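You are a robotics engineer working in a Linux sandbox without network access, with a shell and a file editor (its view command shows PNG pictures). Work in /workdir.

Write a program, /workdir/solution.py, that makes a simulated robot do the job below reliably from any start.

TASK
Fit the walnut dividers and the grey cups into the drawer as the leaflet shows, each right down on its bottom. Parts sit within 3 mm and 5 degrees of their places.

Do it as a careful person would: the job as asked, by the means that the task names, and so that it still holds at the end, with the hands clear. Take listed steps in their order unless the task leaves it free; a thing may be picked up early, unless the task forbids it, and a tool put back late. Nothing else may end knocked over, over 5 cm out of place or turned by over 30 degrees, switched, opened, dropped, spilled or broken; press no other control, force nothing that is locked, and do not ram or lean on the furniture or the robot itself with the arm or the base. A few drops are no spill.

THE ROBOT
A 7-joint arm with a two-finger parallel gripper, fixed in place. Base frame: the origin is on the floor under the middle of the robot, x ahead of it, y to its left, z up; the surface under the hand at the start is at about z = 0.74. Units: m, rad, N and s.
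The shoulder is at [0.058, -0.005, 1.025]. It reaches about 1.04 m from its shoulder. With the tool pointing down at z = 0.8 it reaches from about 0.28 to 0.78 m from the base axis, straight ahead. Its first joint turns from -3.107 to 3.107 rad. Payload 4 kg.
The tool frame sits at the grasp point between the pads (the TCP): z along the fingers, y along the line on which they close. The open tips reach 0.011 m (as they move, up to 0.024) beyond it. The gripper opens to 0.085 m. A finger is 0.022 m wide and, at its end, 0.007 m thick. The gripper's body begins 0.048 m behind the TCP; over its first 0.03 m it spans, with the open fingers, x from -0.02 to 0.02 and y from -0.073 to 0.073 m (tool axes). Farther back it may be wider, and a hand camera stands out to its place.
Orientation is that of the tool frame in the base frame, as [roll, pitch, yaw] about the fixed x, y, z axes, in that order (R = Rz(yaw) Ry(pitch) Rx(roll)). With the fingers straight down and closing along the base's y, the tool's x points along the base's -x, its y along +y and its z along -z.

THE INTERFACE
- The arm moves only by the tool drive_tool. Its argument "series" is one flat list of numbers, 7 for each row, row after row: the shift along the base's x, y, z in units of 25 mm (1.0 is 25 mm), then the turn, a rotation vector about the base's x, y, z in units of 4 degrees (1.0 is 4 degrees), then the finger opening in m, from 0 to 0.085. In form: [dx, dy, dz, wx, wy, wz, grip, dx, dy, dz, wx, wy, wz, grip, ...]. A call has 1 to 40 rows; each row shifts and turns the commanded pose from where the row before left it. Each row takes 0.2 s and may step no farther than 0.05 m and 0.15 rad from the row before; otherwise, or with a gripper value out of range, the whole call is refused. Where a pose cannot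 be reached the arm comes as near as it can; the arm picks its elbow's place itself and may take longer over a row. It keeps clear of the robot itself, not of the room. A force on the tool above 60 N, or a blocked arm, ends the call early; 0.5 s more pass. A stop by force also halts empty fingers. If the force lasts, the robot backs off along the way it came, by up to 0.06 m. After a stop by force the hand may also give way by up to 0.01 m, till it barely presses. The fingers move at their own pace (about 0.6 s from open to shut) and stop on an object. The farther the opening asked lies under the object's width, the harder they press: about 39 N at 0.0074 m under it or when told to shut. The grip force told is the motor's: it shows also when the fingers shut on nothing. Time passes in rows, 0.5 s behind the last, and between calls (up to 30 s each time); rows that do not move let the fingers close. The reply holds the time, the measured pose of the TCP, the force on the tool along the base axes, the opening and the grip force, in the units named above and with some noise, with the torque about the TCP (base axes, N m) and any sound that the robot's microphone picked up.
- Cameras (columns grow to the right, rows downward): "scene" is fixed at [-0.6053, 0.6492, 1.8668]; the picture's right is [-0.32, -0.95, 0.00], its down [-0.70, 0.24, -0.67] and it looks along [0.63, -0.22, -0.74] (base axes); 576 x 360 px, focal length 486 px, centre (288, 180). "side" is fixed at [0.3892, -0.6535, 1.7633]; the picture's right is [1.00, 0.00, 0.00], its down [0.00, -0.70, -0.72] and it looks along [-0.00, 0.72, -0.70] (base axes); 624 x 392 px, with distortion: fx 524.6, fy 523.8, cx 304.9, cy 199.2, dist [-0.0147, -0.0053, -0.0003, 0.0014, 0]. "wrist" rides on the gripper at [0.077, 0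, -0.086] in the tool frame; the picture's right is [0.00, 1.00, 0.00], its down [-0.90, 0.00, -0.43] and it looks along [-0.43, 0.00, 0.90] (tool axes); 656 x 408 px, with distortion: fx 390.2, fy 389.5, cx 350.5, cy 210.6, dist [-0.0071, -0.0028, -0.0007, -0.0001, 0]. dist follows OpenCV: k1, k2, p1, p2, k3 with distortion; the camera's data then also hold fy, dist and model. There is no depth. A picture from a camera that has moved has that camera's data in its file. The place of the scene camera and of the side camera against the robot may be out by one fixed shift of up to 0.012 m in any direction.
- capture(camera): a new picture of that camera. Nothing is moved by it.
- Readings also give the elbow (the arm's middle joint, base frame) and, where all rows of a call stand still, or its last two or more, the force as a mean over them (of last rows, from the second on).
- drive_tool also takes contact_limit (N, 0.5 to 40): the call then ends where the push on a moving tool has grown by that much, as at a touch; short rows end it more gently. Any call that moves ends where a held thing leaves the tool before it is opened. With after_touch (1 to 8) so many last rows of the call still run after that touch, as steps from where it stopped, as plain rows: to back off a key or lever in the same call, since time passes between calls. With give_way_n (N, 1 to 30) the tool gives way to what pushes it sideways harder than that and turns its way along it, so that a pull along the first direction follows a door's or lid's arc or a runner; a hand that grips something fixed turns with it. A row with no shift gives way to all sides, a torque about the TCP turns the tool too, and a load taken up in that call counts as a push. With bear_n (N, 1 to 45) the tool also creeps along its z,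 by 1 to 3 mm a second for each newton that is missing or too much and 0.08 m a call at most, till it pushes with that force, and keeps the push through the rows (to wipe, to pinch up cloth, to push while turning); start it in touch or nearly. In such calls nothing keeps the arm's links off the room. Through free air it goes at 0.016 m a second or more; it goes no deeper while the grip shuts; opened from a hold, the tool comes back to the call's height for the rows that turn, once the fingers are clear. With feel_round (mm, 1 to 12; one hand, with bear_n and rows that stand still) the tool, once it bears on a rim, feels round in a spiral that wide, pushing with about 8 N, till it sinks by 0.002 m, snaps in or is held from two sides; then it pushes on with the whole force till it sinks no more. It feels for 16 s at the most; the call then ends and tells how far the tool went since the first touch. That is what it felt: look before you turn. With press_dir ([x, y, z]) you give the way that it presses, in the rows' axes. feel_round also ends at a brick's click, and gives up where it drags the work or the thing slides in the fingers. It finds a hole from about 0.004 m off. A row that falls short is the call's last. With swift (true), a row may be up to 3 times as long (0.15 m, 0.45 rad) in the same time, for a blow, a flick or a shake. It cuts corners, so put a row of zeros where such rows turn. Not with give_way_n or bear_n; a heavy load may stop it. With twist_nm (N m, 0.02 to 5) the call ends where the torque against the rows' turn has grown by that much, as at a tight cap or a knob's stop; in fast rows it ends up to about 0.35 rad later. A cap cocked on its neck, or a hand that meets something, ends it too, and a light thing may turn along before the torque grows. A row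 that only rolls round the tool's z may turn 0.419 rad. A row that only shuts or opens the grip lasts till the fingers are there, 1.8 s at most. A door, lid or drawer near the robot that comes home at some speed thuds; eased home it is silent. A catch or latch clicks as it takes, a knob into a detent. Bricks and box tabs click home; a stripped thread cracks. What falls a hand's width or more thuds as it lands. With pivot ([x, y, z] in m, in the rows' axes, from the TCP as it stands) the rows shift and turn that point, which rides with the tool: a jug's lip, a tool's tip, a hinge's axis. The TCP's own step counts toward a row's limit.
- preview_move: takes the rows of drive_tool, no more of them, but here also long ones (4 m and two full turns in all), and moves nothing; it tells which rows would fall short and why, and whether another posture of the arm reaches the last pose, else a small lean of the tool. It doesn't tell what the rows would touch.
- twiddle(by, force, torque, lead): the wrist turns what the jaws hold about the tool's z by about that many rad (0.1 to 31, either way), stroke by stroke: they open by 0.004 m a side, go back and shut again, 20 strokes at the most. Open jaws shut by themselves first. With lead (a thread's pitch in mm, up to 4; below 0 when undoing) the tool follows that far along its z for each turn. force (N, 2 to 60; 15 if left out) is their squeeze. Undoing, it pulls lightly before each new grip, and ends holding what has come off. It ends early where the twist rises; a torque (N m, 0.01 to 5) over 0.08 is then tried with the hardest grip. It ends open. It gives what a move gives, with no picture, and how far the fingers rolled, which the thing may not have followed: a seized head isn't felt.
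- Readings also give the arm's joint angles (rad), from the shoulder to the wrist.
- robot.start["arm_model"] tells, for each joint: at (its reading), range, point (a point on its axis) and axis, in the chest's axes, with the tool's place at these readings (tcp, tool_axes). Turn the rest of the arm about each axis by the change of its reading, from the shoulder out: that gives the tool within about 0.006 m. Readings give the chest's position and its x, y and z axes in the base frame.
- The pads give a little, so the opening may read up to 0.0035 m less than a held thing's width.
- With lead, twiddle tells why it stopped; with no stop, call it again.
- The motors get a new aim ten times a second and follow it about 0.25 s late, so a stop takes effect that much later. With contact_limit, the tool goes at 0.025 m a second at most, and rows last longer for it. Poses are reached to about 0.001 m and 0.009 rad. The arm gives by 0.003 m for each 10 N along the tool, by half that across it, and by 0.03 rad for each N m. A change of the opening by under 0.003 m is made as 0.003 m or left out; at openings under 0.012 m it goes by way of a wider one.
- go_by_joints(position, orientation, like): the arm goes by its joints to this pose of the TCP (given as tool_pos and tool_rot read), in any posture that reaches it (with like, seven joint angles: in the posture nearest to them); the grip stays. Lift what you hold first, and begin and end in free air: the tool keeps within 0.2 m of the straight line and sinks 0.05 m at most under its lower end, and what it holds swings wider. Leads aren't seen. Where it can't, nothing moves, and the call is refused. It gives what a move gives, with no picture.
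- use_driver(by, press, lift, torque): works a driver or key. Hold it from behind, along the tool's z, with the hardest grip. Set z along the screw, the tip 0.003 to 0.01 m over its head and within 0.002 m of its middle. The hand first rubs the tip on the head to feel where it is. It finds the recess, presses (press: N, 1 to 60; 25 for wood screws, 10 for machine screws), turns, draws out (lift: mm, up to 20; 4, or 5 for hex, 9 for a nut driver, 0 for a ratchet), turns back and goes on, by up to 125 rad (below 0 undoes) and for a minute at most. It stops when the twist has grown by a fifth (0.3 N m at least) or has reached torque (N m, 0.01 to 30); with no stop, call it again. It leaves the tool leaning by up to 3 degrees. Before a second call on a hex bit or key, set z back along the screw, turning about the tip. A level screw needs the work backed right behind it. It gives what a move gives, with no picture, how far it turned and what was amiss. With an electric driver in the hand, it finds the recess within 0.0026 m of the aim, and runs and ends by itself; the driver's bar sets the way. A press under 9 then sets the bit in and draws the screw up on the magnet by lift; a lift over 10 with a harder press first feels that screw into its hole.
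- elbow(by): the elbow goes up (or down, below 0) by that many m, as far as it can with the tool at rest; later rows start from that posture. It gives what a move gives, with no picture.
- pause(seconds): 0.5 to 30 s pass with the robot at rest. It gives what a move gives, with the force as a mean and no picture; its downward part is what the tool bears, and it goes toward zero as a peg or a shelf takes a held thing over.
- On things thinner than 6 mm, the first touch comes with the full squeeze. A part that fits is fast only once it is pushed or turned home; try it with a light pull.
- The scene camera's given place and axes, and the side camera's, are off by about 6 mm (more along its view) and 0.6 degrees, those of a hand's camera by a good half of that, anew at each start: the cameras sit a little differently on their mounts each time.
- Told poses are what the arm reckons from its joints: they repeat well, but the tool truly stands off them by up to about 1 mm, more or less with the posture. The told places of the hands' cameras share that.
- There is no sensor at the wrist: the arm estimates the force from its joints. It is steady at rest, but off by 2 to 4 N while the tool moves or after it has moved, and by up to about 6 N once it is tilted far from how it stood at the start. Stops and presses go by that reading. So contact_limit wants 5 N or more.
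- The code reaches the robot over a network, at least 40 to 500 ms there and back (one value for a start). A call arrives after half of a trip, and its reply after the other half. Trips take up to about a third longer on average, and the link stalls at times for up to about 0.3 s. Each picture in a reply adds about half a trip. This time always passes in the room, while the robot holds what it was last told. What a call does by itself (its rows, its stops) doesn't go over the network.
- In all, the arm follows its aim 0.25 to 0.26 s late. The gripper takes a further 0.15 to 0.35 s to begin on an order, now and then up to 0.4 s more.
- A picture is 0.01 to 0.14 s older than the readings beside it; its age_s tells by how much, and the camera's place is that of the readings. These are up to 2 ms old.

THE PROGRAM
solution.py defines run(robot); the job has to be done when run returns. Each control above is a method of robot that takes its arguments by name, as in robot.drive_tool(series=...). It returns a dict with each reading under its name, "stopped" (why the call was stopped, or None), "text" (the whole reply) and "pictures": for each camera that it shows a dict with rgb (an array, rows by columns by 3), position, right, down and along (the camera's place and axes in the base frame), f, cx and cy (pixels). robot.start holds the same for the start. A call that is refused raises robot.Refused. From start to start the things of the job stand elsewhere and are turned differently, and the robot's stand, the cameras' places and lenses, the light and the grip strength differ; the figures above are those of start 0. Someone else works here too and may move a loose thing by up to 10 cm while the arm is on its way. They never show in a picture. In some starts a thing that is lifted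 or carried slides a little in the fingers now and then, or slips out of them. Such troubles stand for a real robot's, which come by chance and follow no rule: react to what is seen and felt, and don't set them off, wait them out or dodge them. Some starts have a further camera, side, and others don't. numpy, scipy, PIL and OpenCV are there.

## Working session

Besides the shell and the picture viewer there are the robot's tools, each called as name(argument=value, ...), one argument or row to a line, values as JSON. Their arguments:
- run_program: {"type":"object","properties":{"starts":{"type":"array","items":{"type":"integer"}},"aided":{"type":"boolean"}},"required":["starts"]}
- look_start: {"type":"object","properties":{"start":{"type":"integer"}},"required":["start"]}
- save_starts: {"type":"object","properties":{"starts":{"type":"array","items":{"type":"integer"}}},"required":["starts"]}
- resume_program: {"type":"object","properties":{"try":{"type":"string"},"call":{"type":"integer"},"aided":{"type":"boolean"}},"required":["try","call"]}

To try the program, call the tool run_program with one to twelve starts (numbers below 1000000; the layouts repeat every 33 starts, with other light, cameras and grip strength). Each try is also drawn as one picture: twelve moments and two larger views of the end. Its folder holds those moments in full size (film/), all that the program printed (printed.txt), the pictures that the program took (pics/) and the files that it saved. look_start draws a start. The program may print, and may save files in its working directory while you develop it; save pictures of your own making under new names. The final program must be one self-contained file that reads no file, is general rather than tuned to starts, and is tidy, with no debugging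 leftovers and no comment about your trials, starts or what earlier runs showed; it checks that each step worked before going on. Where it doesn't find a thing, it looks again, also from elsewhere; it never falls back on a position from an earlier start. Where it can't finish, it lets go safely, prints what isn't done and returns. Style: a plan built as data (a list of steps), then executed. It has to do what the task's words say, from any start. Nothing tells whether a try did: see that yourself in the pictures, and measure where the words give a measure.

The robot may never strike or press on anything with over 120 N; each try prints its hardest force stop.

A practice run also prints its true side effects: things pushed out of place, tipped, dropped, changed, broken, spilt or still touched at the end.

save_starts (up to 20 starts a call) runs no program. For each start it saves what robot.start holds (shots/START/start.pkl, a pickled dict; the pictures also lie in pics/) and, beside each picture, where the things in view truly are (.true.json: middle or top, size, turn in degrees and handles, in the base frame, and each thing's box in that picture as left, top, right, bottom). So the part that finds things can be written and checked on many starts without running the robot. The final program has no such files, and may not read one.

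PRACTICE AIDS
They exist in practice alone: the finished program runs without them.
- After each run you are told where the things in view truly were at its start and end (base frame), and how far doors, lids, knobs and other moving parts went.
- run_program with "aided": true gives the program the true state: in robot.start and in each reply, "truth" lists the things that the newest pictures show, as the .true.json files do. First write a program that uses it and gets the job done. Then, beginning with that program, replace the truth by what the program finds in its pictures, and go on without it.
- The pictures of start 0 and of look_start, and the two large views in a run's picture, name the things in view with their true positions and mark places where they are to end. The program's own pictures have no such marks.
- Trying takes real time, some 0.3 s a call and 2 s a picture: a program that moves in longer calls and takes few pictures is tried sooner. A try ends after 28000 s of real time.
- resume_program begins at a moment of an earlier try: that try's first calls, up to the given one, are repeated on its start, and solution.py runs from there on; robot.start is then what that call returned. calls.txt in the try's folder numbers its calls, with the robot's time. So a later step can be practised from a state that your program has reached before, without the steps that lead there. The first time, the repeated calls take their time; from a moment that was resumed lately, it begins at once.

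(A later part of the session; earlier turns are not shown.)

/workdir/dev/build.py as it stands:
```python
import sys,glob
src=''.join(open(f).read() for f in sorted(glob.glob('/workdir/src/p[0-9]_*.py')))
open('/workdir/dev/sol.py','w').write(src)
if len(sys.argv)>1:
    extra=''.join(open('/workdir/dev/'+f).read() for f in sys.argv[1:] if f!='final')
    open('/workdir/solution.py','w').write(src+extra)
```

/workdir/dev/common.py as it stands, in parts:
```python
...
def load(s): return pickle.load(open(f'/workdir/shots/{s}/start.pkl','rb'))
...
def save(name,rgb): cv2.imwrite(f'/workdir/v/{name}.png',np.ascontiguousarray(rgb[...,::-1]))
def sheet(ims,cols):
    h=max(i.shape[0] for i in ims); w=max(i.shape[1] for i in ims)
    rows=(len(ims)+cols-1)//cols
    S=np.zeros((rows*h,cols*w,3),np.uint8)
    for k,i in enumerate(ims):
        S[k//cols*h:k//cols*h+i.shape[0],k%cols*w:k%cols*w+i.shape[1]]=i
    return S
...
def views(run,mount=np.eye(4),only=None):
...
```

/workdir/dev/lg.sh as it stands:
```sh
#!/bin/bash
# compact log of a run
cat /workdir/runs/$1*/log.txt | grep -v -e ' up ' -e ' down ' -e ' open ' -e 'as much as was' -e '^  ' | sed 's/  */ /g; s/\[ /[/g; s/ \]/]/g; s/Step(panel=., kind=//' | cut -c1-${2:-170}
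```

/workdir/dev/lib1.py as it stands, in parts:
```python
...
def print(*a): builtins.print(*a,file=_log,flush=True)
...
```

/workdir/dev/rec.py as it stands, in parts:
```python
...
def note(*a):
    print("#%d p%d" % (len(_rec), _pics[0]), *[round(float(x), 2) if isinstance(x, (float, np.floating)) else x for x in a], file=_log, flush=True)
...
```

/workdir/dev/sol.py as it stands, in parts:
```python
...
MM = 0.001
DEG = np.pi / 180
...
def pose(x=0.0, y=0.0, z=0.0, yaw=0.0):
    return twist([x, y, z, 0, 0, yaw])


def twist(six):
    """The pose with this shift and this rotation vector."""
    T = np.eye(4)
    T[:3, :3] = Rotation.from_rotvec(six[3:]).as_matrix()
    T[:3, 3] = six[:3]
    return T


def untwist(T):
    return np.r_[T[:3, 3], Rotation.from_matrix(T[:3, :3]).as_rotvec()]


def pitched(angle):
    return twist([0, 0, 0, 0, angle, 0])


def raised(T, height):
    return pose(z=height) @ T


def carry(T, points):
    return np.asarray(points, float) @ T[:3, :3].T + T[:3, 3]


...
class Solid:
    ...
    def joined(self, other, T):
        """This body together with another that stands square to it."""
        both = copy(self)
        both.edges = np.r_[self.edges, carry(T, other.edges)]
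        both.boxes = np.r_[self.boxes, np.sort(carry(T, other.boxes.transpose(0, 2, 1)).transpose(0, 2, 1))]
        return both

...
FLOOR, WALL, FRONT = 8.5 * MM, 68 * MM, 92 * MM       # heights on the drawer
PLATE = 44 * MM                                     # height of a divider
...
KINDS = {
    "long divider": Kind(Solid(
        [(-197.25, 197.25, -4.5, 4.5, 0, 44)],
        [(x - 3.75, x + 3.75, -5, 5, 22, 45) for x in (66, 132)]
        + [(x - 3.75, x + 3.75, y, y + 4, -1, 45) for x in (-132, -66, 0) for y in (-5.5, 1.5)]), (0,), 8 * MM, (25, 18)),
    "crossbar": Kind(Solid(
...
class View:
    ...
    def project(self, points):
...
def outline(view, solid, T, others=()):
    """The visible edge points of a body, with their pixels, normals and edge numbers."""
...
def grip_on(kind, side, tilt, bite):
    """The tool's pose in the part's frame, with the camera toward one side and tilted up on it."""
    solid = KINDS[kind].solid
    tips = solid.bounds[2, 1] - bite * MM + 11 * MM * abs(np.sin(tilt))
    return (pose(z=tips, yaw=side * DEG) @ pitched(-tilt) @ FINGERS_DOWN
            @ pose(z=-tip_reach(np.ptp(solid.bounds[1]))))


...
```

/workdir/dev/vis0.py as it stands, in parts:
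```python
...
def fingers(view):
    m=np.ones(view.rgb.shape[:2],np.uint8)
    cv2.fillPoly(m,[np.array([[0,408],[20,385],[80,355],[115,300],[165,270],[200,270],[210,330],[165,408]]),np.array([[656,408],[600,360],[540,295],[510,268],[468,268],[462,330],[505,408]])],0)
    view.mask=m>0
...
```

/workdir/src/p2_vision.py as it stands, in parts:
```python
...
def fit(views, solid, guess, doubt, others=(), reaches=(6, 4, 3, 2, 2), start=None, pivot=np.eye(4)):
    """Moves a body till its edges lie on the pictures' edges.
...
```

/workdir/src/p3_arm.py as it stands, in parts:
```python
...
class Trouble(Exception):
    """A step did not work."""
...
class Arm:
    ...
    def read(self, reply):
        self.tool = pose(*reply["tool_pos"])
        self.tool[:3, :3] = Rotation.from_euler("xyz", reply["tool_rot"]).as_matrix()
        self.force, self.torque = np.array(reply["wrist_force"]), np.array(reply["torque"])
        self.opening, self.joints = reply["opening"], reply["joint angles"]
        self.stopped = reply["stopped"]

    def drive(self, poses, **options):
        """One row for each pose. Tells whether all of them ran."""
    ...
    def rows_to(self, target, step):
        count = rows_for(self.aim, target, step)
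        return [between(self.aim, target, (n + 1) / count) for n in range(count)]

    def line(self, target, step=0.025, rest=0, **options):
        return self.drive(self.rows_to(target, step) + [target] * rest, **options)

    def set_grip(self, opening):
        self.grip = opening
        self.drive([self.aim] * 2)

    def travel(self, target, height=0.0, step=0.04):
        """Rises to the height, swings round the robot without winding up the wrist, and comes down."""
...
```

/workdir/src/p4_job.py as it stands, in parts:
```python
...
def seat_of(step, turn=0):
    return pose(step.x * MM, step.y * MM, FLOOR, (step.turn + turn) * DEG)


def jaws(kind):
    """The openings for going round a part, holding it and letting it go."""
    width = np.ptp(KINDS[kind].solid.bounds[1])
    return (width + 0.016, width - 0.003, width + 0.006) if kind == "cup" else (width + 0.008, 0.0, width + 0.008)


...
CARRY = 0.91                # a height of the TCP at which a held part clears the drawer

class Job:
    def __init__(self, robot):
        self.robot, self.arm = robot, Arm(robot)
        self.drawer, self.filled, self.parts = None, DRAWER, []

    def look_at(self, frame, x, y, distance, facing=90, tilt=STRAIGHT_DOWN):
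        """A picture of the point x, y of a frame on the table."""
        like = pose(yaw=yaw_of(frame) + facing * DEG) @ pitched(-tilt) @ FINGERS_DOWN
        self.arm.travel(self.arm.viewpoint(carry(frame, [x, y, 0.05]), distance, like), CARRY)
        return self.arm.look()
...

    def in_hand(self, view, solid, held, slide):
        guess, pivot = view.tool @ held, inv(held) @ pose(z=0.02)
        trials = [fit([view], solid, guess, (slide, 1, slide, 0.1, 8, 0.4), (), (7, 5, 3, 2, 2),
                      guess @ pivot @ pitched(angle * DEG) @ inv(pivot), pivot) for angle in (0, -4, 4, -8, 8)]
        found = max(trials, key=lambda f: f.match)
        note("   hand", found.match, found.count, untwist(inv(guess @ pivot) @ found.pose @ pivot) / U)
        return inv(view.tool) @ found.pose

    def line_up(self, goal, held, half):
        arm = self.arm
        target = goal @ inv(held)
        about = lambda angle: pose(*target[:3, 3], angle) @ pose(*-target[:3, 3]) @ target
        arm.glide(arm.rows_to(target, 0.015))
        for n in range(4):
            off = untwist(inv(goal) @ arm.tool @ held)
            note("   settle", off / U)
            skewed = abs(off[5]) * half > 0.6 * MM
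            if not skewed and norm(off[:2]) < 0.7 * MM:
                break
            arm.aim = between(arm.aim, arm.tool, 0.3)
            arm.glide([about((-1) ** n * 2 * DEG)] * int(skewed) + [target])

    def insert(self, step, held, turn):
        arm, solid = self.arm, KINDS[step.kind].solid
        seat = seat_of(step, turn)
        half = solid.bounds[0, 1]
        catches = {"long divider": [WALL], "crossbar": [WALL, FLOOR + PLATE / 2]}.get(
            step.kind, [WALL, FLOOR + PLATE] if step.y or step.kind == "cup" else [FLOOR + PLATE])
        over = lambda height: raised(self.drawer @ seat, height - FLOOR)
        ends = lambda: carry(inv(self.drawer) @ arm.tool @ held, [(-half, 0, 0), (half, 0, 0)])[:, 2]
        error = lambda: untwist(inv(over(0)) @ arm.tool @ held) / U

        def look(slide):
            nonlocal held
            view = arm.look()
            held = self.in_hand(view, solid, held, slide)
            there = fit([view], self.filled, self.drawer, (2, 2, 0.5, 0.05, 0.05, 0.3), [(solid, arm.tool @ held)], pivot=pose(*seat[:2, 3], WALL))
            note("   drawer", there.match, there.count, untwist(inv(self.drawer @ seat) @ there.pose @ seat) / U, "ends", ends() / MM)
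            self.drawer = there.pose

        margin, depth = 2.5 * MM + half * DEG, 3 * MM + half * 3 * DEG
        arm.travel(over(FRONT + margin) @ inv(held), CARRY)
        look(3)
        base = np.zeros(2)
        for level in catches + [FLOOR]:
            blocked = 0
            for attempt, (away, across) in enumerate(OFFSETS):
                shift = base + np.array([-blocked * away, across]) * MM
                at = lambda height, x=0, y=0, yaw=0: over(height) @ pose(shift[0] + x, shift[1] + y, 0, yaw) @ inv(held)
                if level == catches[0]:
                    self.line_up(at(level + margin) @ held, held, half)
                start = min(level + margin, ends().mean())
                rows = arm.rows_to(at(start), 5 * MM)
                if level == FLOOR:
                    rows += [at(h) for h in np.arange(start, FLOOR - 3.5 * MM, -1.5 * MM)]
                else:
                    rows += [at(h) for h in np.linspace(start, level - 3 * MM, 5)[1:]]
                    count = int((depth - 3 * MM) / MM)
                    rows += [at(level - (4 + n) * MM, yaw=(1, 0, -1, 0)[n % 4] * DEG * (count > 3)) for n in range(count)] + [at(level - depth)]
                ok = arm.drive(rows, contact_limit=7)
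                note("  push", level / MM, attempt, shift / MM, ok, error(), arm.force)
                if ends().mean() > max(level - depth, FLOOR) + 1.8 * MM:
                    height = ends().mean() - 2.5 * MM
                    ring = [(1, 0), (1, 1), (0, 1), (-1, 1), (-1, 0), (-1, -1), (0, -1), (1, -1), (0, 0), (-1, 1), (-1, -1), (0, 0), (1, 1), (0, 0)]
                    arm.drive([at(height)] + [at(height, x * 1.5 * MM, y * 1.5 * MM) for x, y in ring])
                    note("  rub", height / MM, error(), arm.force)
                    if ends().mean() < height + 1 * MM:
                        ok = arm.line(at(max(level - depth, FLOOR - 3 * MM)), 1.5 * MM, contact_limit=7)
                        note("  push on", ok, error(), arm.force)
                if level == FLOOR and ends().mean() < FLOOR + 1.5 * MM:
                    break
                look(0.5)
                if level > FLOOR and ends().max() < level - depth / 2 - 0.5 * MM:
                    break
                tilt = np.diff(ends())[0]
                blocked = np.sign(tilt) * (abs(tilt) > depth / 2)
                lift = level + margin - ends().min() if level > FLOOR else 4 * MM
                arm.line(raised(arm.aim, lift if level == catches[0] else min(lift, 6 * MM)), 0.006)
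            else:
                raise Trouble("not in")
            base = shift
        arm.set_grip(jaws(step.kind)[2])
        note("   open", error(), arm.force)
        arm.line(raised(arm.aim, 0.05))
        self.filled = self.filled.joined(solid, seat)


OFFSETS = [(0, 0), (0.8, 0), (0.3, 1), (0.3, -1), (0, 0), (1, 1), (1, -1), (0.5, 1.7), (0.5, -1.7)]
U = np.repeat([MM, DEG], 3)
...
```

View /workdir/v/a.png

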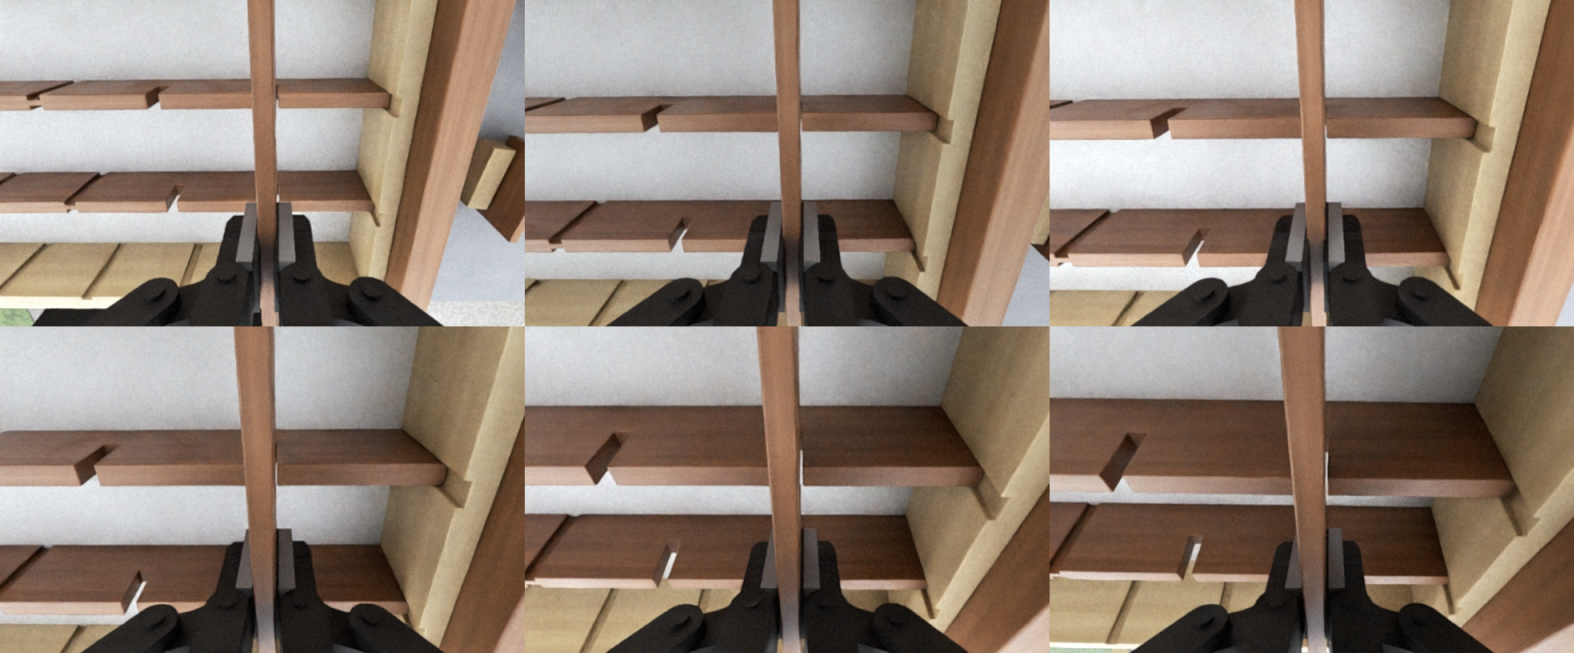

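```bash
cd /workdir/dev; python3 - <<'E'
from common import *
from sol import *
import pickle
m=pickle.load(open('/workdir/runs/018_start4/marks.pkl','rb'))[1]
vs=[v for v in views(18,m[2]['mount'],only=[6,7,8,9]) if v]
cam=m[2]['camera_on_tool']
solid=KINDS['crossbar'].solid
h=inv(grip_on('crossbar',0,0,25))
ims=[]
for v in vs:
    v.tool=v.told@inv(cam)
    im=cv2.resize(v.rgb[0:280,295:360],None,fx=5,fy=2.5,interpolation=cv2.INTER_CUBIC)
    for e in solid.edges:
        if e[0,2]>.043 and e[1,2]>.043:
          for p in v.project(carry(v.tool@h,np.linspace(e[0],e[1],30))):
            cv2.circle(im,(int((p[0]-295+.5)*5),int((p[1]+.5)*2.5)),1,(0,0,255),-1)
    ims.append(im)
save('a',np.hstack(ims))
v=vs[0]
for r in (30,170): print(r); print(v.rgb[r-8:r+8,306:346].mean(0).round().astype(int).T)
E
```

```text
30
[[220 220 217 207 182 164 160 159 159 161 163 164 165 168 171 173 174 176 177 175 173 173 173 170 169 169 169 169 168 168 166 162 154 141 140 140 146 179 214 220]
 [222 220 216 199 164 136 124 120 119 119 122 123 125 127 130 132 132 133 133 133 131 131 131 129 126 126 127 126 126 126 124 121 115 105 106 112 125 166 209 218]
 [222 221 216 196 153 118 102  97  95  96  97  98  99 100 102 103 104 105 104 103 102 103 103 101  99  99  99  99  99  98  98  96  89  80  84  92 110 158 207 221]]
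170
[[222 221 220 220 222 223 223 222 224 222 201 167 154 156 155 152 154 155 155 156 155 156 155 154 152 152 154 158 158 156 155 155 153 153 145 132 127 140 176 208]
 [225 224 222 222 225 225 225 225 226 221 190 143 121 117 113 110 112 113 113 112 113 113 112 111 110 110 113 115 116 113 113 113 111 111 107  98 100 119 162 202]
 [228 228 226 225 227 228 227 227 228 220 184 131 101  93  89  86  86  87  87  85  86  86  86  85  83  82  84  87  88  86  85  86  85  86  83  78  84 107 155 200]]
```

View /workdir/v/a.png

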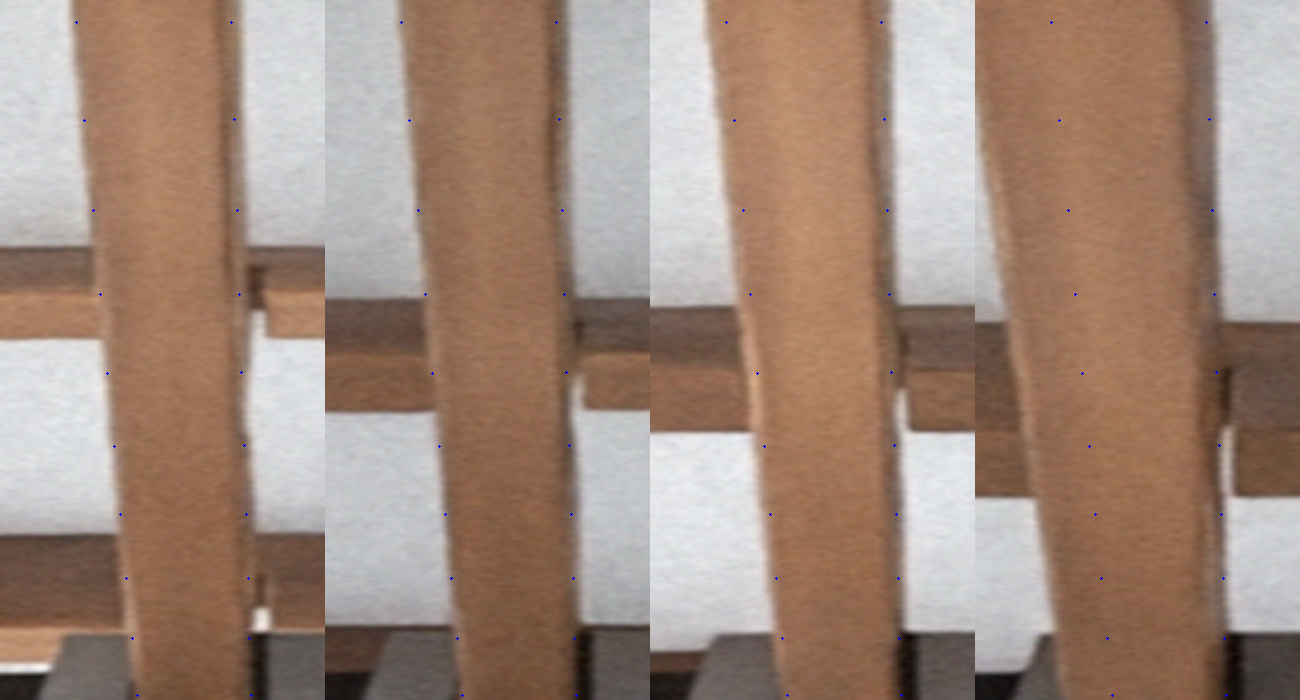

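```bash
cd /workdir/dev; python3 - <<'E'
p='/workdir/src/p4_job.py'; s=open(p).read()
i=s.index('    def in_hand('); j=s.index('    def line_up(')
s=s[:i]+s[j:]
s=s.replace('''class Job:
''','''class Load:
    """A part in the fingers. It may slide in them, and it swivels easily about their tips."""

    PIVOT = pose(z=0.02)

    def __init__(self, kind, held):
        self.solid = KINDS[kind].solid
        self.half = self.solid.bounds[0, 1]
        self.held, self.seen = held, None       # in the tool frame: as reckoned, and as the last picture had it

    def update(self, view, slide):
        """A picture tells small changes of depth and pitch better than it tells their values."""
        before = self.held if self.seen is None else self.seen
        guess, pivot = view.tool @ before, inv(before) @ self.PIVOT
        found = max((fit([view], self.solid, guess, (slide, 1, slide, 0.1, 8, 0.4), (), (7, 5, 3, 2, 2),
                         guess @ pivot @ pitched(angle * DEG) @ inv(pivot), pivot) for angle in (0, -4, 4, -8, 8)),
                    key=lambda f: f.match)
        change = untwist(inv(guess @ pivot) @ found.pose @ pivot)
        note("   hand", found.match, found.count, change / U)
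        if self.seen is None and abs(change[2]) < 2.5 * MM and abs(change[4]) < 3.5 * DEG:
            found_x = change[0] + change[4] * -0.025
            change = np.array([found_x, change[1], 0, 0, 0, change[5]])
        self.held = self.PIVOT @ twist(change) @ inv(self.PIVOT) @ self.held
        self.seen = inv(view.tool) @ found.pose
        return found.match


class Job:
''')
i=s.index('    def insert('); j=s.index('OFFSETS = ')
s=s[:i]+'''    def insert(self, step, held, turn):
        arm, load = self.arm, Load(step.kind, held)
        seat, half = seat_of(step, turn), load.half
        catches = {"long divider": [WALL], "crossbar": [WALL, FLOOR + PLATE / 2]}.get(
            step.kind, [WALL, FLOOR + PLATE] if step.y or step.kind == "cup" else [FLOOR + PLATE])
        over = lambda height: raised(self.drawer @ seat, height - FLOOR)
        ends = lambda: carry(inv(self.drawer) @ arm.tool @ load.held, [(-half, 0, 0), (half, 0, 0)])[:, 2]
        error = lambda: untwist(inv(over(0)) @ arm.tool @ load.held) / U

        def look(slide):
            view = arm.look()
            load.update(view, slide)
            there = fit([view], self.filled, self.drawer, (2, 2, 0.5, 0.05, 0.05, 0.3), [(load.solid, arm.tool @ load.held)], pivot=pose(*seat[:2, 3], WALL))
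            note("   drawer", there.match, untwist(inv(self.drawer @ seat) @ there.pose @ seat) / U, "ends", ends() / MM, true_part(arm.tool @ load.held))
            self.drawer = there.pose

        margin, depth = 2.5 * MM + half * DEG, 3 * MM + half * 3 * DEG
        arm.travel(over(FRONT + margin) @ inv(held), CARRY)
        look(3)
        shift = np.zeros(2)
        for level in catches + [FLOOR]:
            blocked, base = 0, shift
            for attempt, (away, across) in enumerate(OFFSETS):
                shift = base + np.array([-blocked * away, across]) * MM
                at = lambda height, x=0, y=0, yaw=0: over(height) @ pose(shift[0] + x, shift[1] + y, 0, yaw) @ inv(held)
                if level == catches[0]:
                    held = load.held
                    self.line_up(at(level + margin) @ held, held, half)
                start = min(level + margin, ends().mean())
                rows = arm.rows_to(at(start), 5 * MM)
                if level == FLOOR:
                    rows += [at(h) for h in np.arange(start, FLOOR - 3.5 * MM, -1.5 * MM)]
                else:
                    rows += [at(h) for h in np.linspace(start, level - 3 * MM, 5)[1:]]
                    count = int((depth - 3 * MM) / MM)
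                    rows += [at(level - (4 + n) * MM, yaw=(1, 0, -1, 0)[n % 4] * DEG * (count > 3)) for n in range(count)] + [at(level - depth)]
                ok = arm.drive(rows, contact_limit=7)
                note("  push", level / MM, attempt, shift / MM, ok, error(), arm.force)
                if level != catches[0] and abs(ends().mean() - level) < 3 * MM and level > FLOOR:
                    height = ends().mean() - 3 * MM
                    ring = [(1, 0), (1, 1), (0, 1), (-1, 1), (-1, 0), (-1, -1), (0, -1), (1, -1), (0, 0), (-1, 1), (-1, -1), (0, 0), (1, 1), (0, 0)]
                    arm.drive([at(height)] + [at(height, x * 1.5 * MM, y * 1.5 * MM) for x, y in ring])
                    note("  rub", height / MM, error(), arm.force)
                    if ends().mean() < height + 1 * MM:
                        ok = arm.line(at(level - depth), 1.5 * MM, contact_limit=7)
                        note("  push on", ok, error(), arm.force)
                if level == FLOOR and ends().mean() < FLOOR + 1.5 * MM:
                    break
                look(1)
                if level > FLOOR and ends().max() < level - depth / 2 - 0.5 * MM:
                    break
                tilt = np.diff(ends())[0]
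                blocked = np.sign(tilt) * (abs(tilt) > depth / 2)
                arm.line(raised(arm.aim, level + margin - ends().min() if level == catches[0] else 4 * MM), 0.006)
            else:
                raise Trouble("not in")
        arm.set_grip(jaws(step.kind)[2])
        note("   open", error(), arm.force)
        arm.line(raised(arm.aim, 0.05))
        self.filled = self.filled.joined(load.solid, seat)


'''+s[j:]
open(p,'w').write(s)
s=open('rec.py').read()
s+='''
def true_part(T):
    tr = _rec[-1][2].get("truth")
    if not tr: return ""
    c = carry(T, [0, 0, 0.022]); t = min(tr, key=lambda t: norm(c - t["centre"]))
    return "TRUE %s d=%s tilt %s z %s" % (t["name"][:5], (carry(inv(T), t["centre"]) - [0, 0, 0.022]).round(4) * 1000, t["tilt"], np.array(t["foot_top_z"]) * 1000 - 740)
'''
open('rec.py','w').write(s)
E
python3 resume.py 018 2 5
```

```text
try 018_start4 call 68
```

resume_program(
  try="018_start4",
  call=68,
  aided=true,
)

```text
start 4: the program ran to its end; ended at 236 s after 48 calls; force stops 0; side effects: none; picture: runs/019_start4/film.png
truly, at the start (base frame, m): long divider middle [0.601, 0.073, 0.77], turned -95.0 degrees; long divider middle [0.641, 0.07, 0.77], turned -95.0 degrees; notched crossbar middle [0.475, 0.348, 0.77], turned -96.0 degrees; notched crossbar middle [0.47, 0.307, 0.77], turned -96.0 degrees; short divider middle [0.381, -0.248, 0.77], turned -98.0 degrees; short divider middle [0.374, -0.293, 0.77], turned -98.0 degrees; short divider middle [0.368, -0.337, 0.77], turned -98.0 degrees; short divider middle [0.534, -0.247, 0.77], turned -125.0 degrees; short divider middle [0.508, -0.283, 0.77], turned -125.0 degrees; short divider middle [0.481, -0.32, 0.77], turned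 -125.0 degrees; square cup middle [0.29, 0.34, 0.769], turned 12.0 degrees; square cup middle [0.475, 0.419, 0.769], turned 97.0 degrees; square cup middle [0.683, 0.335, 0.769], turned 71.0 degrees; grooved drawer middle [0.415, 0.045, 0.786], turned -90.0 degrees; wide slotted block middle [0.508, -0.283, 0.751], turned -125.0 degrees; wide slotted block middle [0.374, -0.293, 0.751], turned -98.0 degrees
truly, at the end (base frame, m): long divider middle [0.449, 0.054, 0.771], turned -90.0 degrees; long divider middle [0.38, 0.054, 0.771], turned -90.0 degrees; notched crossbar middle [0.414, -0.012, 0.771], turned -90.0 degrees; notched crossbar middle [0.414, -0.077, 0.771], turned -90.0 degrees; short divider middle [0.414, 0.054, 0.771], turned -90.0 degrees; short divider middle [0.374, -0.293, 0.77], turned -98.0 degrees; short divider middle [0.368, -0.338, 0.77], turned -98.0 degrees; short divider middle [0.534, -0.247, 0.77], turned -125.0 degrees; short divider middle [0.508, -0.283, 0.77], turned -125.0 degrees; short divider middle [0.481, -0.32, 0.77], turned -125.0 degrees; square cup middle [0.29, 0.34, 0.769], turned 12.0 degrees; square cup middle [0.475, 0.419, 0.769], turned 97.0 degrees; square cup middle [0.683, 0.335, 0.769], turned 71.0 degrees; grooved drawer middle [0.415, 0.045, 0.786], turned -90.0 degrees; long slotted block middle [0.619, 0.071, 0.751], turned -4.0 degrees; narrow slotted block middle [0.473, 0.327, 0.751], turned -96.0 degrees
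```

```bash
cd /workdir/dev; ./lg.sh 019 170 | cut -d' ' -f2-
```

```text
p0 MARK 2 call 68 t []
p1 'crossbar', x=132, y=0, turn=90) tilt 0.39 roll -42.73 seen 0.89 156 [-0.31 0.91 -0.06 0.14 -0.02 -0.06] [0.47 0.68 -0.21 1.34 0.15 1.15 -0.81]
p1 shut 6.1 [-0.22 -0.07 0.23 -0.11 0.12 0.24] [0.9 0. 3.2] 28.7
p2 hand 0.91 111 [0.31 -0.36 1.56 -0.1 -2.08 -0.12]
p2 drawer 0.87 [-0.32 -0.04 0.05 0.02 0. 0.04] ends [96.61 95.89] TRUE notch d=[1.2 -0.2 0.7] tilt 0 z [96. 141.]
p2 settle [-0.45 -0.31 -0.34 0.16 -0.08 -0.06]
p2 push 68.0 0 [0. 0.] True [-0.06 0.64 59.82 0.28 0.09 0.34] [-0.5 1.3 2.]
p3 hand 0.89 111 [-0.2 0.04 0.25 -0.07 0.25 0.1]
p3 drawer 0.87 [-0.2 -0.22 0.01 0.01 0.03 -0.01] ends [59.5 59.76] TRUE notch d=[1.9 0.7 0.3] tilt 0 z [60. 105.]
p3 push 30.5 0 [0. 0.] True [0.23 0.28 21.57 -0.04 -0.07 0.14] [0.2 2.9 0.4]
p4 hand 0.8 106 [0.09 -0.13 0.42 -0.04 0.75 0.18]
p4 drawer 0.74 [-0.59 0.14 -0.06 -0. 0.06 -0.11] ends [19.9 22.71] TRUE notch d=[1.8 -0.3 1.6] tilt 0 z [22. 67.]
p4 push 8.5 0 [0. 0.] False [0.69 0.44 7.94 -0.08 -1. 0.01] [0.6 1. 1.7]
p4 MARK 3 call 84 t 171.0
p5 'crossbar', x=66, y=0, turn=90) tilt 0.03 roll -46.07 seen 0.83 155 [-0.32 0.42 -0.09 0.08 -0.02 0.03] [0.54 0.73 -0.2 1.22 0.14 1.2 -0.85]
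p5 shut 6.1 [0.6 0.27 0.48 0. 0.12 0.11] [0.6 0.7 1.3] 28.5
p6 hand 0.88 100 [1.41 -0.34 0.9 0.04 -0.24 0.08]
p6 drawer 0.81 [0.05 0.08 -0.32 0.01 -0.1 0.03] ends [96.19 95.77] TRUE notch d=[0.6 -0.3 -0.1] tilt 0 z [96. 141.]
p6 settle [0.36 0.58 0.02 0.14 -0.09 -0.17]
p6 push 68.0 0 [0. 0.] True [0.89 0.52 59.69 0.37 -0.09 0.23] [3.2 2.2 2.]
p7 hand 0.97 89 [-0.05 0.07 0.32 0.02 -0.69 0.06]
p7 drawer 0.89 [0.24 -0.36 0.58 -0.03 -0.04 0.03] ends [60.34 58.08] TRUE notch d=[0.5 0.7 1.] tilt 1 z [59. 104.]
p7 push 30.5 0 [0. 0.] True [0.31 0.61 22.18 0.09 0.52 -0.03] [1.9 3.1 0.5]
p8 hand 0.82 92 [0.18 -0.11 0.31 -0.06 -0.48 -0.04]
p8 drawer 0.76 [0.02 -0.02 -0.12 0.02 0.05 -0.02] ends [23.65 19.8] TRUE notch d=[0.2 -0.3 0.9] tilt 0 z [22. 68.]
p8 push 8.5 0 [0. 0.] False [0.24 0.41 7.78 0.01 0.96 -0.08] [2.1 2.7 2.3]
p8 MARK 4 call 100 t 204.3
p9 'short divider', x=0, y=0, turn=90) tilt 0.03 roll 30.09 seen 0.89 101 [0.14 0.27 -0.04 0.03 -0.02 -0.13] [-0.73 0.41 -0.03 2. 0.02 0.74 0.56]
p9 shut 6.1 [0.24 -0.5 0.62 -0.03 0.12 0.12] [0. 1.3 0.5] 28.8
p10 hand 0.98 56 [0.72 -0.21 0.31 0.04 -0.38 -0.05]
p10 drawer 0.84 [-0.01 0.04 0.05 0.01 -0.1 -0.] ends [95.45 95.39] TRUE short d=[1.1 0.2 0.3] tilt 0 z [96. 140.]
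p10 settle [0.03 -0.3 -0.07 0.15 0.13 -0.05]
p10 push 52.5 0 [0. 0.] True [0.57 0.14 48.39 0.26 -0.04 -0.16] [1. 1.8 1.5]
p11 hand 0.99 57 [0.13 -0.04 -0.17 0.04 0.27 0.29]
p11 drawer 0.85 [-0.14 -0.21 0.05 -0.05 0.07 -0.01] ends [48.36 48.69] TRUE short d=[0.3 0.4 0.1] tilt 0 z [49. 93.]
p11 push 8.5 0 [0. 0.] True [1.12 0.17 8.61 0.24 -0.21 -0.34] [0.2 0.6 8.3]
p12 real 148.36 cpu 4.09
```

```bash
cd /workdir/dev; python3 resume.py 019 4
```

```text
try 019_start4 call 100
```

resume_program(
  try="019_start4",
  call=100,
  aided=true,
)

```text
start 4: the program ran to its end; ended at 508 s after 152 calls; force stops 0; side effects: none; picture: runs/020_start4/film.png
truly, at the start (base frame, m): long divider middle [0.601, 0.073, 0.77], turned -95.0 degrees; long divider middle [0.641, 0.07, 0.77], turned -95.0 degrees; notched crossbar middle [0.475, 0.348, 0.77], turned -96.0 degrees; notched crossbar middle [0.47, 0.307, 0.77], turned -96.0 degrees; short divider middle [0.381, -0.248, 0.77], turned -98.0 degrees; short divider middle [0.374, -0.293, 0.77], turned -98.0 degrees; short divider middle [0.368, -0.337, 0.77], turned -98.0 degrees; short divider middle [0.534, -0.247, 0.77], turned -125.0 degrees; short divider middle [0.508, -0.283, 0.77], turned -125.0 degrees; short divider middle [0.481, -0.32, 0.77], turned -125.0 degrees; square cup middle [0.29, 0.34, 0.769], turned 12.0 degrees; square cup middle [0.475, 0.419, 0.769], turned 97.0 degrees; square cup middle [0.683, 0.335, 0.769], turned 71.0 degrees; grooved drawer middle [0.415, 0.045, 0.786], turned -90.0 degrees; wide slotted block middle [0.508, -0.283, 0.751], turned -125.0 degrees; wide slotted block middle [0.374, -0.293, 0.751], turned -98.0 degrees
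truly, at the end (base frame, m): long divider middle [0.45, 0.054, 0.771], turned -90.0 degrees; long divider middle [0.381, 0.055, 0.771], turned -90.0 degrees; notched crossbar middle [0.415, -0.012, 0.771], turned -90.0 degrees; notched crossbar middle [0.415, -0.078, 0.771], turned -90.0 degrees; short divider middle [0.415, 0.055, 0.771], turned -90.0 degrees; short divider middle [0.415, 0.186, 0.771], turned -90.0 degrees; short divider middle [0.484, 0.186, 0.771], turned -90.0 degrees; short divider middle [0.485, 0.12, 0.771], turned -90.0 degrees; short divider middle [0.484, 0.054, 0.771], turned -90.0 degrees; short divider middle [0.346, 0.12, 0.771], turned -90.0 degrees; square cup middle [0.346, -0.045, 0.778], turned 0.0 degrees; square cup middle [0.484, -0.045, 0.778], turned 90.0 degrees; square cup middle [0.414, -0.111, 0.778], turned -90.0 degrees; grooved drawer middle [0.415, 0.045, 0.786], turned -90.0 degrees; long slotted block middle [0.619, 0.071, 0.751], turned -4.0 degrees; narrow slotted block middle [0.473, 0.327, 0.751], turned -96.0 degrees
```

```bash
cd /workdir/dev; ./lg.sh 020 150 | cut -d' ' -f2- | grep -v -e settle -e shut -e MARK | sed 's/TRUE.*d=/d=/'; ls ../runs/020*/pics | tail -3; python3 - <<'E'
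from common import *
vs=views(20); print(len(vs))
save('a',sheet([vs[i].rgb for i in (-5,-4,-2,-1)],2))
E
```

```text
p1 'short divider', x=0, y=0, turn=90) tilt 0.03 roll 30.09 seen 0.88 104 [-0.01 -0.26 -0.05 -0.06 -0.03 -0.4] [-0.73 0.41 -0.03 2. 0.02 0.74 0.56]
p2 hand 1.0 56 [0.99 -0.2 0.4 0.04 -0.4 -0.08]
p2 drawer 0.83 [-0. 0.02 -0.06 -0. -0.11 0.02] ends [95.37 95.45] d=[0.7 0.2 0.3] tilt 0 z [96. 140.]
p2 push 52.5 0 [0. 0.] True [0.88 -0.09 48.59 -0.02 -0.33 0.08] [-0.2 2. 2.]
p3 hand 1.0 57 [0.33 -0.12 -0.27 0.05 0.23 0.46]
p3 drawer 0.88 [-0.36 -0.12 -0.09 -0.03 0.07 -0.02] ends [48.39 48.93] d=[0.4 0.2 0.1] tilt 0 z [49. 93.]
p3 push 8.5 0 [0. 0.] False [1.49 0.13 28.15 -0.05 -0.51 -0.37] [2.2 2.3 -1.3]
p4 hand 0.82 64 [1.05 -0.05 -0.99 0.08 0.84 0.31]
p4 drawer 0.81 [0.11 -0.23 0.19 -0.06 0.05 0.04] ends [28.55 30.02] d=[-0.9 0.3 -1.4] tilt 0 z [28. 72.]
p4 push 8.5 1 [0. 0.] False [2.76 0.23 10.08 0.08 -1.28 -0.72] [1. 2.5 1.5]
p5 hand 0.67 67 [0.23 -0.33 -0.11 0.06 -0.15 0.25]
p5 drawer 0.75 [0.07 0.19 0.11 -0.01 0.1 -0.01] ends [9.34 10.62] d=[-1.2 -0.1 -1.3] tilt 0 z [9. 53.]
p5 push 8.5 2 [0. 1.] False [2.68 1.51 9.87 -0.09 -1.01 -0.96] [1.4 1. 0.6]
p6 'short divider', x=-132, y=0, turn=90) tilt 0.05 roll 35.1 seen 0.92 102 [0.11 -0.2 -0.14 0.05 -0.02 -0.19] [-0.79 0.45 0.01 1.92 -0.01 0.77 0.
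p7 hand 1.0 55 [0.02 -0.34 1.87 0.01 -0.18 -0.04]
p7 drawer 0.83 [-0.03 0.52 -0.38 0.03 -0.08 -0.01] ends [95.2 94.95] d=[0.8 -0.2 -0.4] tilt 0 z [95. 140.]
p7 push 52.5 0 [0. 0.] True [0.37 0.57 47.81 0.23 -0.07 0.14] [0. 1.5 1.3]
p8 hand 1.0 55 [-0.6 -0.02 0.87 0.03 -0.18 0.03]
p8 drawer 0.86 [0.02 0.06 -0.03 -0.02 0.03 -0.03] ends [46.84 46.66] d=[1.5 0.5 1.3] tilt 0 z [48. 92.]
p8 push 8.5 0 [0. 0.] False [-0.33 0.16 8.27 0.28 0.08 0.15] [1.6 1.5 2.]
p9 'short divider', x=-66, y=-69, turn=90) tilt 0.17 roll 2.02 seen 0.91 100 [-0.1 -0.51 -0.04 -0.05 -0.03 -0.22] [-0.59 0.62 0.1 1.6 -0.07 0.93 0
p10 hand 0.96 54 [-0.53 -0.32 2.95 -0.02 0.07 -0.18]
p10 drawer 0.83 [0.05 -0.12 -0.13 0.01 -0.08 0.04] ends [92.11 92.14] d=[2. 0.4 3.9] tilt 0 z [96. 140.]
p10 push 68.0 0 [0. 0.] True [0.05 -0.05 63.79 -0.09 -0.06 0.04] [1.1 1.9 1.2]
p11 hand 1.0 54 [-0.06 0.05 0.2 0.02 0.15 -0.08]
p11 drawer 0.82 [-0.07 0.16 -0.35 0.07 -0.07 -0.02] ends [63.32 63.53] d=[2.3 -0.1 3.7] tilt 0 z [67. 111.]
p11 push 52.5 0 [0. 0.] True [0.17 -0.19 48.14 -0.14 -0.14 0.14] [1.1 2.5 1.5]
p12 hand 0.89 56 [0.13 -0.08 0.58 0.03 0.59 0.24]
p12 drawer 0.8 [-0.01 0.02 -0.05 0.13 -0.03 -0.01] ends [47.13 47.96] d=[2.1 -0.3 3.9] tilt 0 z [51. 95.]
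p12 push 8.5 0 [0. 0.] True [-0. 0.16 5.6 -0.24 -0.7 -0.1] [0. 1. 0.6]
p13 'short divider', x=0, y=69, turn=90) tilt 0.03 roll -2.79 seen 0.87 142 [0.2 -1.58 -0.16 0.05 -0.03 -0.46] [-0.49 0.62 0.11 1.59 -0.07 0.94 0.
p14 hand 0.97 56 [0.3 -0.29 1.54 0.01 -0.19 -0.03]
p14 drawer 0.86 [0.54 -0.48 0.98 -0.12 0.14 -0.02] ends [95.46 95.41] d=[0.8 0.2 -0.] tilt 0 z [95. 139.]
p14 push 68.0 0 [0. 0.] True [0.52 0.3 64.17 -0.03 -0.34 -0.06] [0.3 2.5 2.5]
p15 hand 0.99 55 [0.24 0.02 -0.31 0.06 0.11 0.12]
p15 drawer 0.82 [-0.02 -0.23 0.01 -0.06 0.16 0.05] ends [64.26 64.67] d=[1. 0.2 -0.1] tilt 0 z [65. 109.]
p15 push 52.5 0 [0. 0.] True [0.67 0.33 48.78 0.15 -0.21 0.05] [-0.5 4.6 2.8]
p16 hand 0.77 56 [-0.36 -0.14 -0.11 0.04 -0.61 0.19]
p16 drawer 0.82 [-0.37 -0.05 -0.27 0. 0.16 -0.01] ends [48.82 48.3] d=[1.6 -0. -0.1] tilt 0 z [49. 93.]
p16 push 8.5 0 [0. 0.] False [0.52 0.59 9.26 0.13 0.24 -0.19] [-0.6 1.3 2.3]
p17 'short divider', x=-66, y=69, turn=90) tilt 0.14 roll -7.99 seen 0.88 102 [0.3 -0.79 -0.02 0.02 -0.03 -0.05] [-0.41 0.63 0.1 1.57 -0.07 0.94 -
p18 hand 0.9 55 [-0.35 -0.43 2.29 -0.01 0.05 0.06]
p18 drawer 0.82 [0.13 0.14 0.17 0.03 -0.14 -0.03] ends [94.94 94.88] d=[1.9 0. 0.8] tilt 0 z [95. 140.]
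p18 push 68.0 0 [0. 0.] True [0.26 0.55 62.6 -0.01 0.18 0.] [-0.1 1.9 1.4]
p19 hand 0.94 55 [0.02 0.06 -0.52 -0.02 -0.39 0.14]
p19 drawer 0.8 [0.13 -0.1 -0.24 -0.01 0.07 -0.04] ends [63.35 62.66] d=[1.7 -0. -0.5] tilt 0 z [63. 108.]
p19 push 52.5 0 [0. 0.] True [-0.23 0.56 47.96 -0.01 0.51 -0.1] [0. 2.2 1.3]
p20 hand 0.75 46 [-0.83 -0.2 -0.48 -0.01 -6.59 0.05]
p20 drawer 0.77 [0.17 -0.03 0.38 0.04 0.06 0.01] ends [52.76 44.74] d=[2.4 -0.2 -0.5] tilt 0 z [48. 92.]
p20 push 52.5 1 [0.8 0.] True [-3.26 0.76 49.68 -0.02 7.04 -0.05] [-3.2 4. 2.4]
p20 rub 46.68 [-3.15 0.86 48.38 -0.02 7.04 -0.05] [-1.8 3.9 0.]
p21 hand 0.74 50 [0.06 0.05 -0.06 0.01 4.92 0.09]
p21 drawer 0.78 [0.07 0.19 0.01 -0.01 0.04 -0.01] ends [49.3 46.79] d=[2.8 -0.2 -0.5] tilt 0 z [48. 92.]
p21 push 8.5 0 [0.8 0.] False [-0.98 0.39 8.87 0.02 2.08 -0.13] [-1.7 2.2 2.5]
p22 'short divider', x=-132, y=69, turn=90) tilt 0.1 roll 39.83 seen 0.92 99 [-0.27 0.28 -0.14 0.02 -0.03 0.27] [-0.84 0.51 0.07 1.81 -0.04 0.82 0
p23 hand 0.94 56 [-0.87 -0.38 3.65 -0.03 0.31 -0.23]
p23 drawer 0.86 [0.13 -0.15 -0.12 0.04 -0.12 -0.] ends [91.2 91.54] d=[2.4 0.6 3.9] tilt 1 z [96. 141.]
p23 push 68.0 0 [0. 0.] True [-0. -0.01 63.49 0.2 -0.21 0.21] [0. 1.2 1.3]
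p24 hand 0.93 62 [-0.73 0.08 0.59 -0.06 2.24 -0.2]
p24 drawer 0.83 [-0.29 0.01 0.15 0.01 0. -0.04] ends [61.42 64.1] d=[3. -0.1 4.6] tilt 1 z [68. 112.]
p24 push 52.5 0 [0. 0.] True [0.65 0.6 48.04 0.19 -2.45 0.5] [-1.5 3.2 2.9]
p25 hand 0.74 59 [-0.33 -0.15 0.02 -0.02 -2.91 0.12]
p25 drawer 0.8 [0.46 -0.18 -0.03 -0.07 0.05 0.07] ends [47.97 47.43] d=[3.2 0. 4.6] tilt 1 z [53. 97.]
p25 push 8.5 0 [0. 0.] True [-1.04 0.72 5.93 -0.03 0.75 0.04] [-1.8 4.8 3.3]
p26 'cup', x=99, y=-69, turn=0) tilt 0.2 roll -43.28 seen 0.7 423 [-1.36 -0.94 -0.55 0.18 -0.1 -0.09] [0.9 0.42 -0.17 1.97 0.09 0.76 -0.91]
p27 hand 0.66 441 [1.04 -0.3 -0.32 0.05 -0.24 0.18]
p27 drawer 0.83 [-0.53 -0.6 -1.43 0.17 -0. -0.08] ends [95.66 95.91] d=[-0.4 1.5 8.] tilt 0 z [98. 157.]
p27 push 68.0 0 [0. 0.] True [0.36 0.39 64.15 -0.11 -0.06 -0.19] [0.1 1.8 0.1]
p28 hand 0.67 443 [0.08 -0.06 -0.16 0.07 -0.04 -0.06]
p28 drawer 0.8 [-0.01 0.06 -0.11 0.1 0.05 0.01] ends [64.05 63.95] d=[-0.2 1.4 8.2] tilt 0 z [65. 123.]
p28 push 52.5 0 [0. 0.] True [0.11 0.6 48.42 -0.25 -0.03 -0.13] [0.3 1.5 2.1]
p29 hand 0.69 441 [-0.26 0.07 0.23 -0.02 -0.3 0.05]
p29 drawer 0.75 [-0.05 -0.12 0.2 0.04 -0.03 0.02] ends [48.43 48.41] d=[-0.3 1.9 7.9] tilt 0 z [49. 108.]
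p29 push 8.5 0 [0. 0.] True [0.2 0.26 7.59 -0.47 -0.02 -0.2] [-0.9 1.8 5.7]
p30 'cup', x=99, y=69, turn=0) tilt 0.39 roll -38.35 seen 0.68 421 [0.12 -1.06 -0.71 0.28 -0.07 -0.12] [0.8 0.76 -0.05 1.31 0.03 1.08 -0.73]
p31 hand 0.62 437 [0.69 -0.34 -0.47 -0.02 -0.19 0.09]
p31 drawer 0.82 [0.34 0.63 -0.12 -0.05 0.04 0.02] ends [95.45 95.24] d=[-0. 0.7 8.7] tilt 0 z [97. 155.]
p31 push 68.0 0 [0. 0.] True [-0.19 0.15 63.5 0.08 0.13 0.13] [-0.3 0. -0.2]
p32 hand 0.68 438 [0.18 -0.02 -0.47 -0.07 -0.15 -0.1]
p32 drawer 0.8 [0. -0.21 -0. -0.1 0.08 -0.01] ends [64.14 64.] d=[-0.6 1. 8.1] tilt 0 z [65. 123.]
p32 push 52.5 0 [0. 0.] True [0. 0.67 49.07 0.14 -0.02 0.25] [0.2 2. 0.1]
p33 hand 0.6 439 [-0.16 -0.04 0.4 -0.02 0.09 -0.09]
p33 drawer 0.79 [-0.2 -0.06 -0. -0.03 -0.02 -0.] ends [48.48 48.45] d=[-0.7 1. 8.7] tilt 0 z [50. 108.]
p33 push 8.5 0 [0. 0.] True [0.12 0.79 7.78 0.15 -0.13 0.34] [-0.7 2.8 4.7]
p34 'cup', x=165, y=0, turn=0) tilt 0.45 roll 41.95 seen 0.6 421 [0.2 -1.71 -0.61 0.09 0.02 0.53] [0.39 1.08 -0.24 0.64 0.22 1.43 0.69]
p35 hand 0.6 441 [0.36 -0.22 -0.96 -0.03 -0.07 -0.01]
p35 drawer 0.85 [-0.04 0.03 -0.05 0.06 0.06 0.01] ends [94.8 94.75] d=[-0.3 0.9 9.3] tilt 0 z [96. 155.]
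p35 push 68.0 0 [0. 0.] True [-0.28 -0.23 64.03 -0.11 0. 0.] [-0.6 2.1 0.7]
p36 hand 0.55 441 [0.08 0.11 -0.2 -0.14 -0.01 -0.02]
p36 drawer 0.83 [0.22 0.04 -0.24 0.06 0.1 -0.01] ends [63.54 63.69] d=[-0.4 0.6 8.5] tilt 0 z [65. 124.]
p36 push 52.5 0 [0. 0.] True [-0.19 -0.33 48.77 -0.18 -0.24 0.03] [0.1 2.3 0.7]
p37 hand 0.55 442 [-0.11 -0.09 0.38 -0.01 0.05 -0.11]
p37 drawer 0.79 [0.01 -0.05 0.19 0.01 0.02 -0.05] ends [48.05 48.32] d=[-0.4 0.7 9.2] tilt 0 z [50. 108.]
p37 push 8.5 0 [0. 0.] True [-0.21 -0.07 7.1 -0.26 -0.15 0.08] [-1.9 1.4 3.7]
p38 real 389.55 cpu 13.28
293_wrist.png
298_wrist.json
298_wrist.png
38
```

View /workdir/v/a.png

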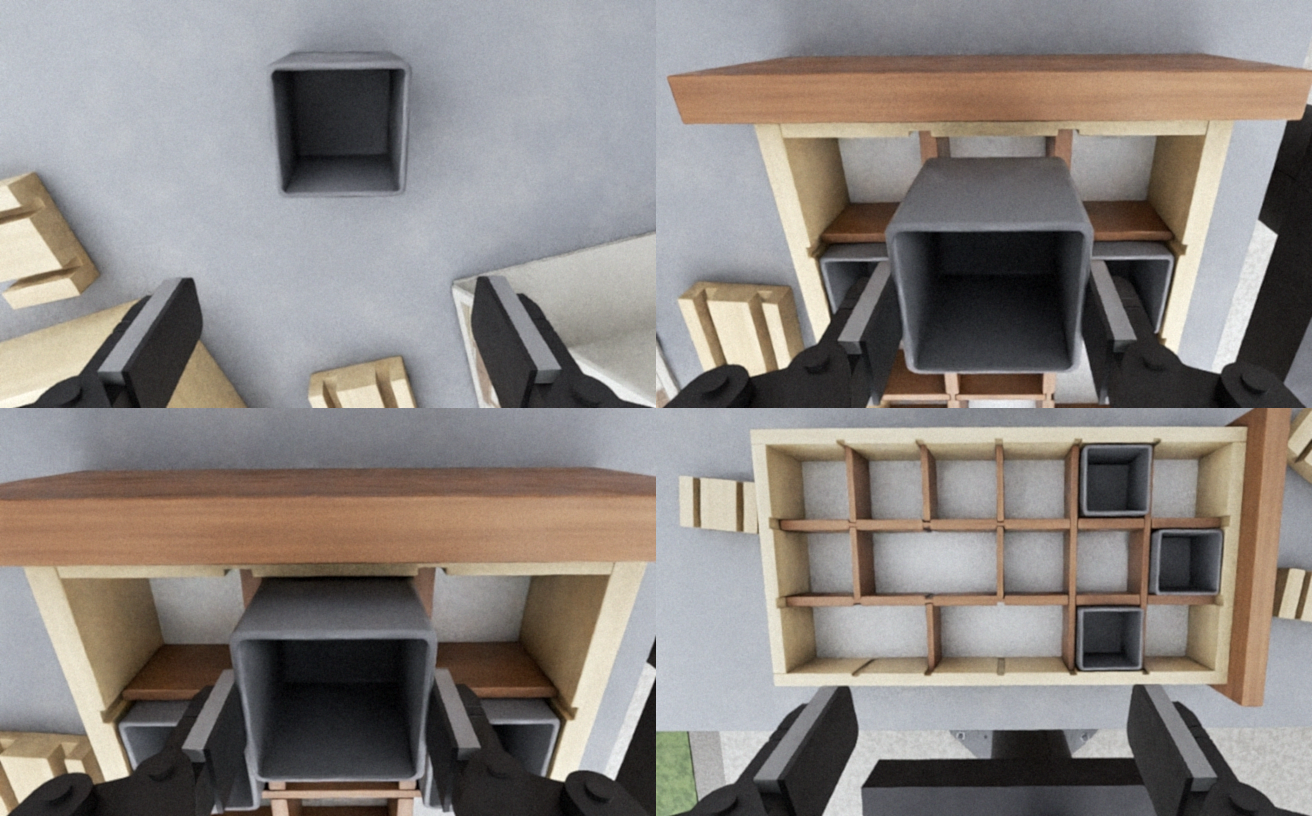

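```bash
cd /workdir/dev; python3 build.py; python3 - <<'E'
from common import *
from sol import *
import pickle
m=pickle.load(open('/workdir/runs/020_start4/marks.pkl','rb'))[0]
vs=[v for v in views(20,m[2]['mount'],only=[2,10,23,3,20]) if v]
cam=m[2]['camera_on_tool']
solid=KINDS['short divider'].solid
h=inv(grip_on('short divider',0,0,25))
ims=[]
for v in vs:
    v.tool=v.told@inv(cam)
    im=cv2.resize(v.rgb[120:290,300:365],None,fx=4,fy=4,interpolation=cv2.INTER_CUBIC)
    for p in outline(v,solid,v.tool@h)[1]:
            cv2.circle(im,(int((p[0]-300+.5)*4),int((p[1]-120+.5)*4)),1,(0,0,255),-1)
    ims.append(im)
save('a',np.hstack(ims))
E
```

```text
(no output)
```

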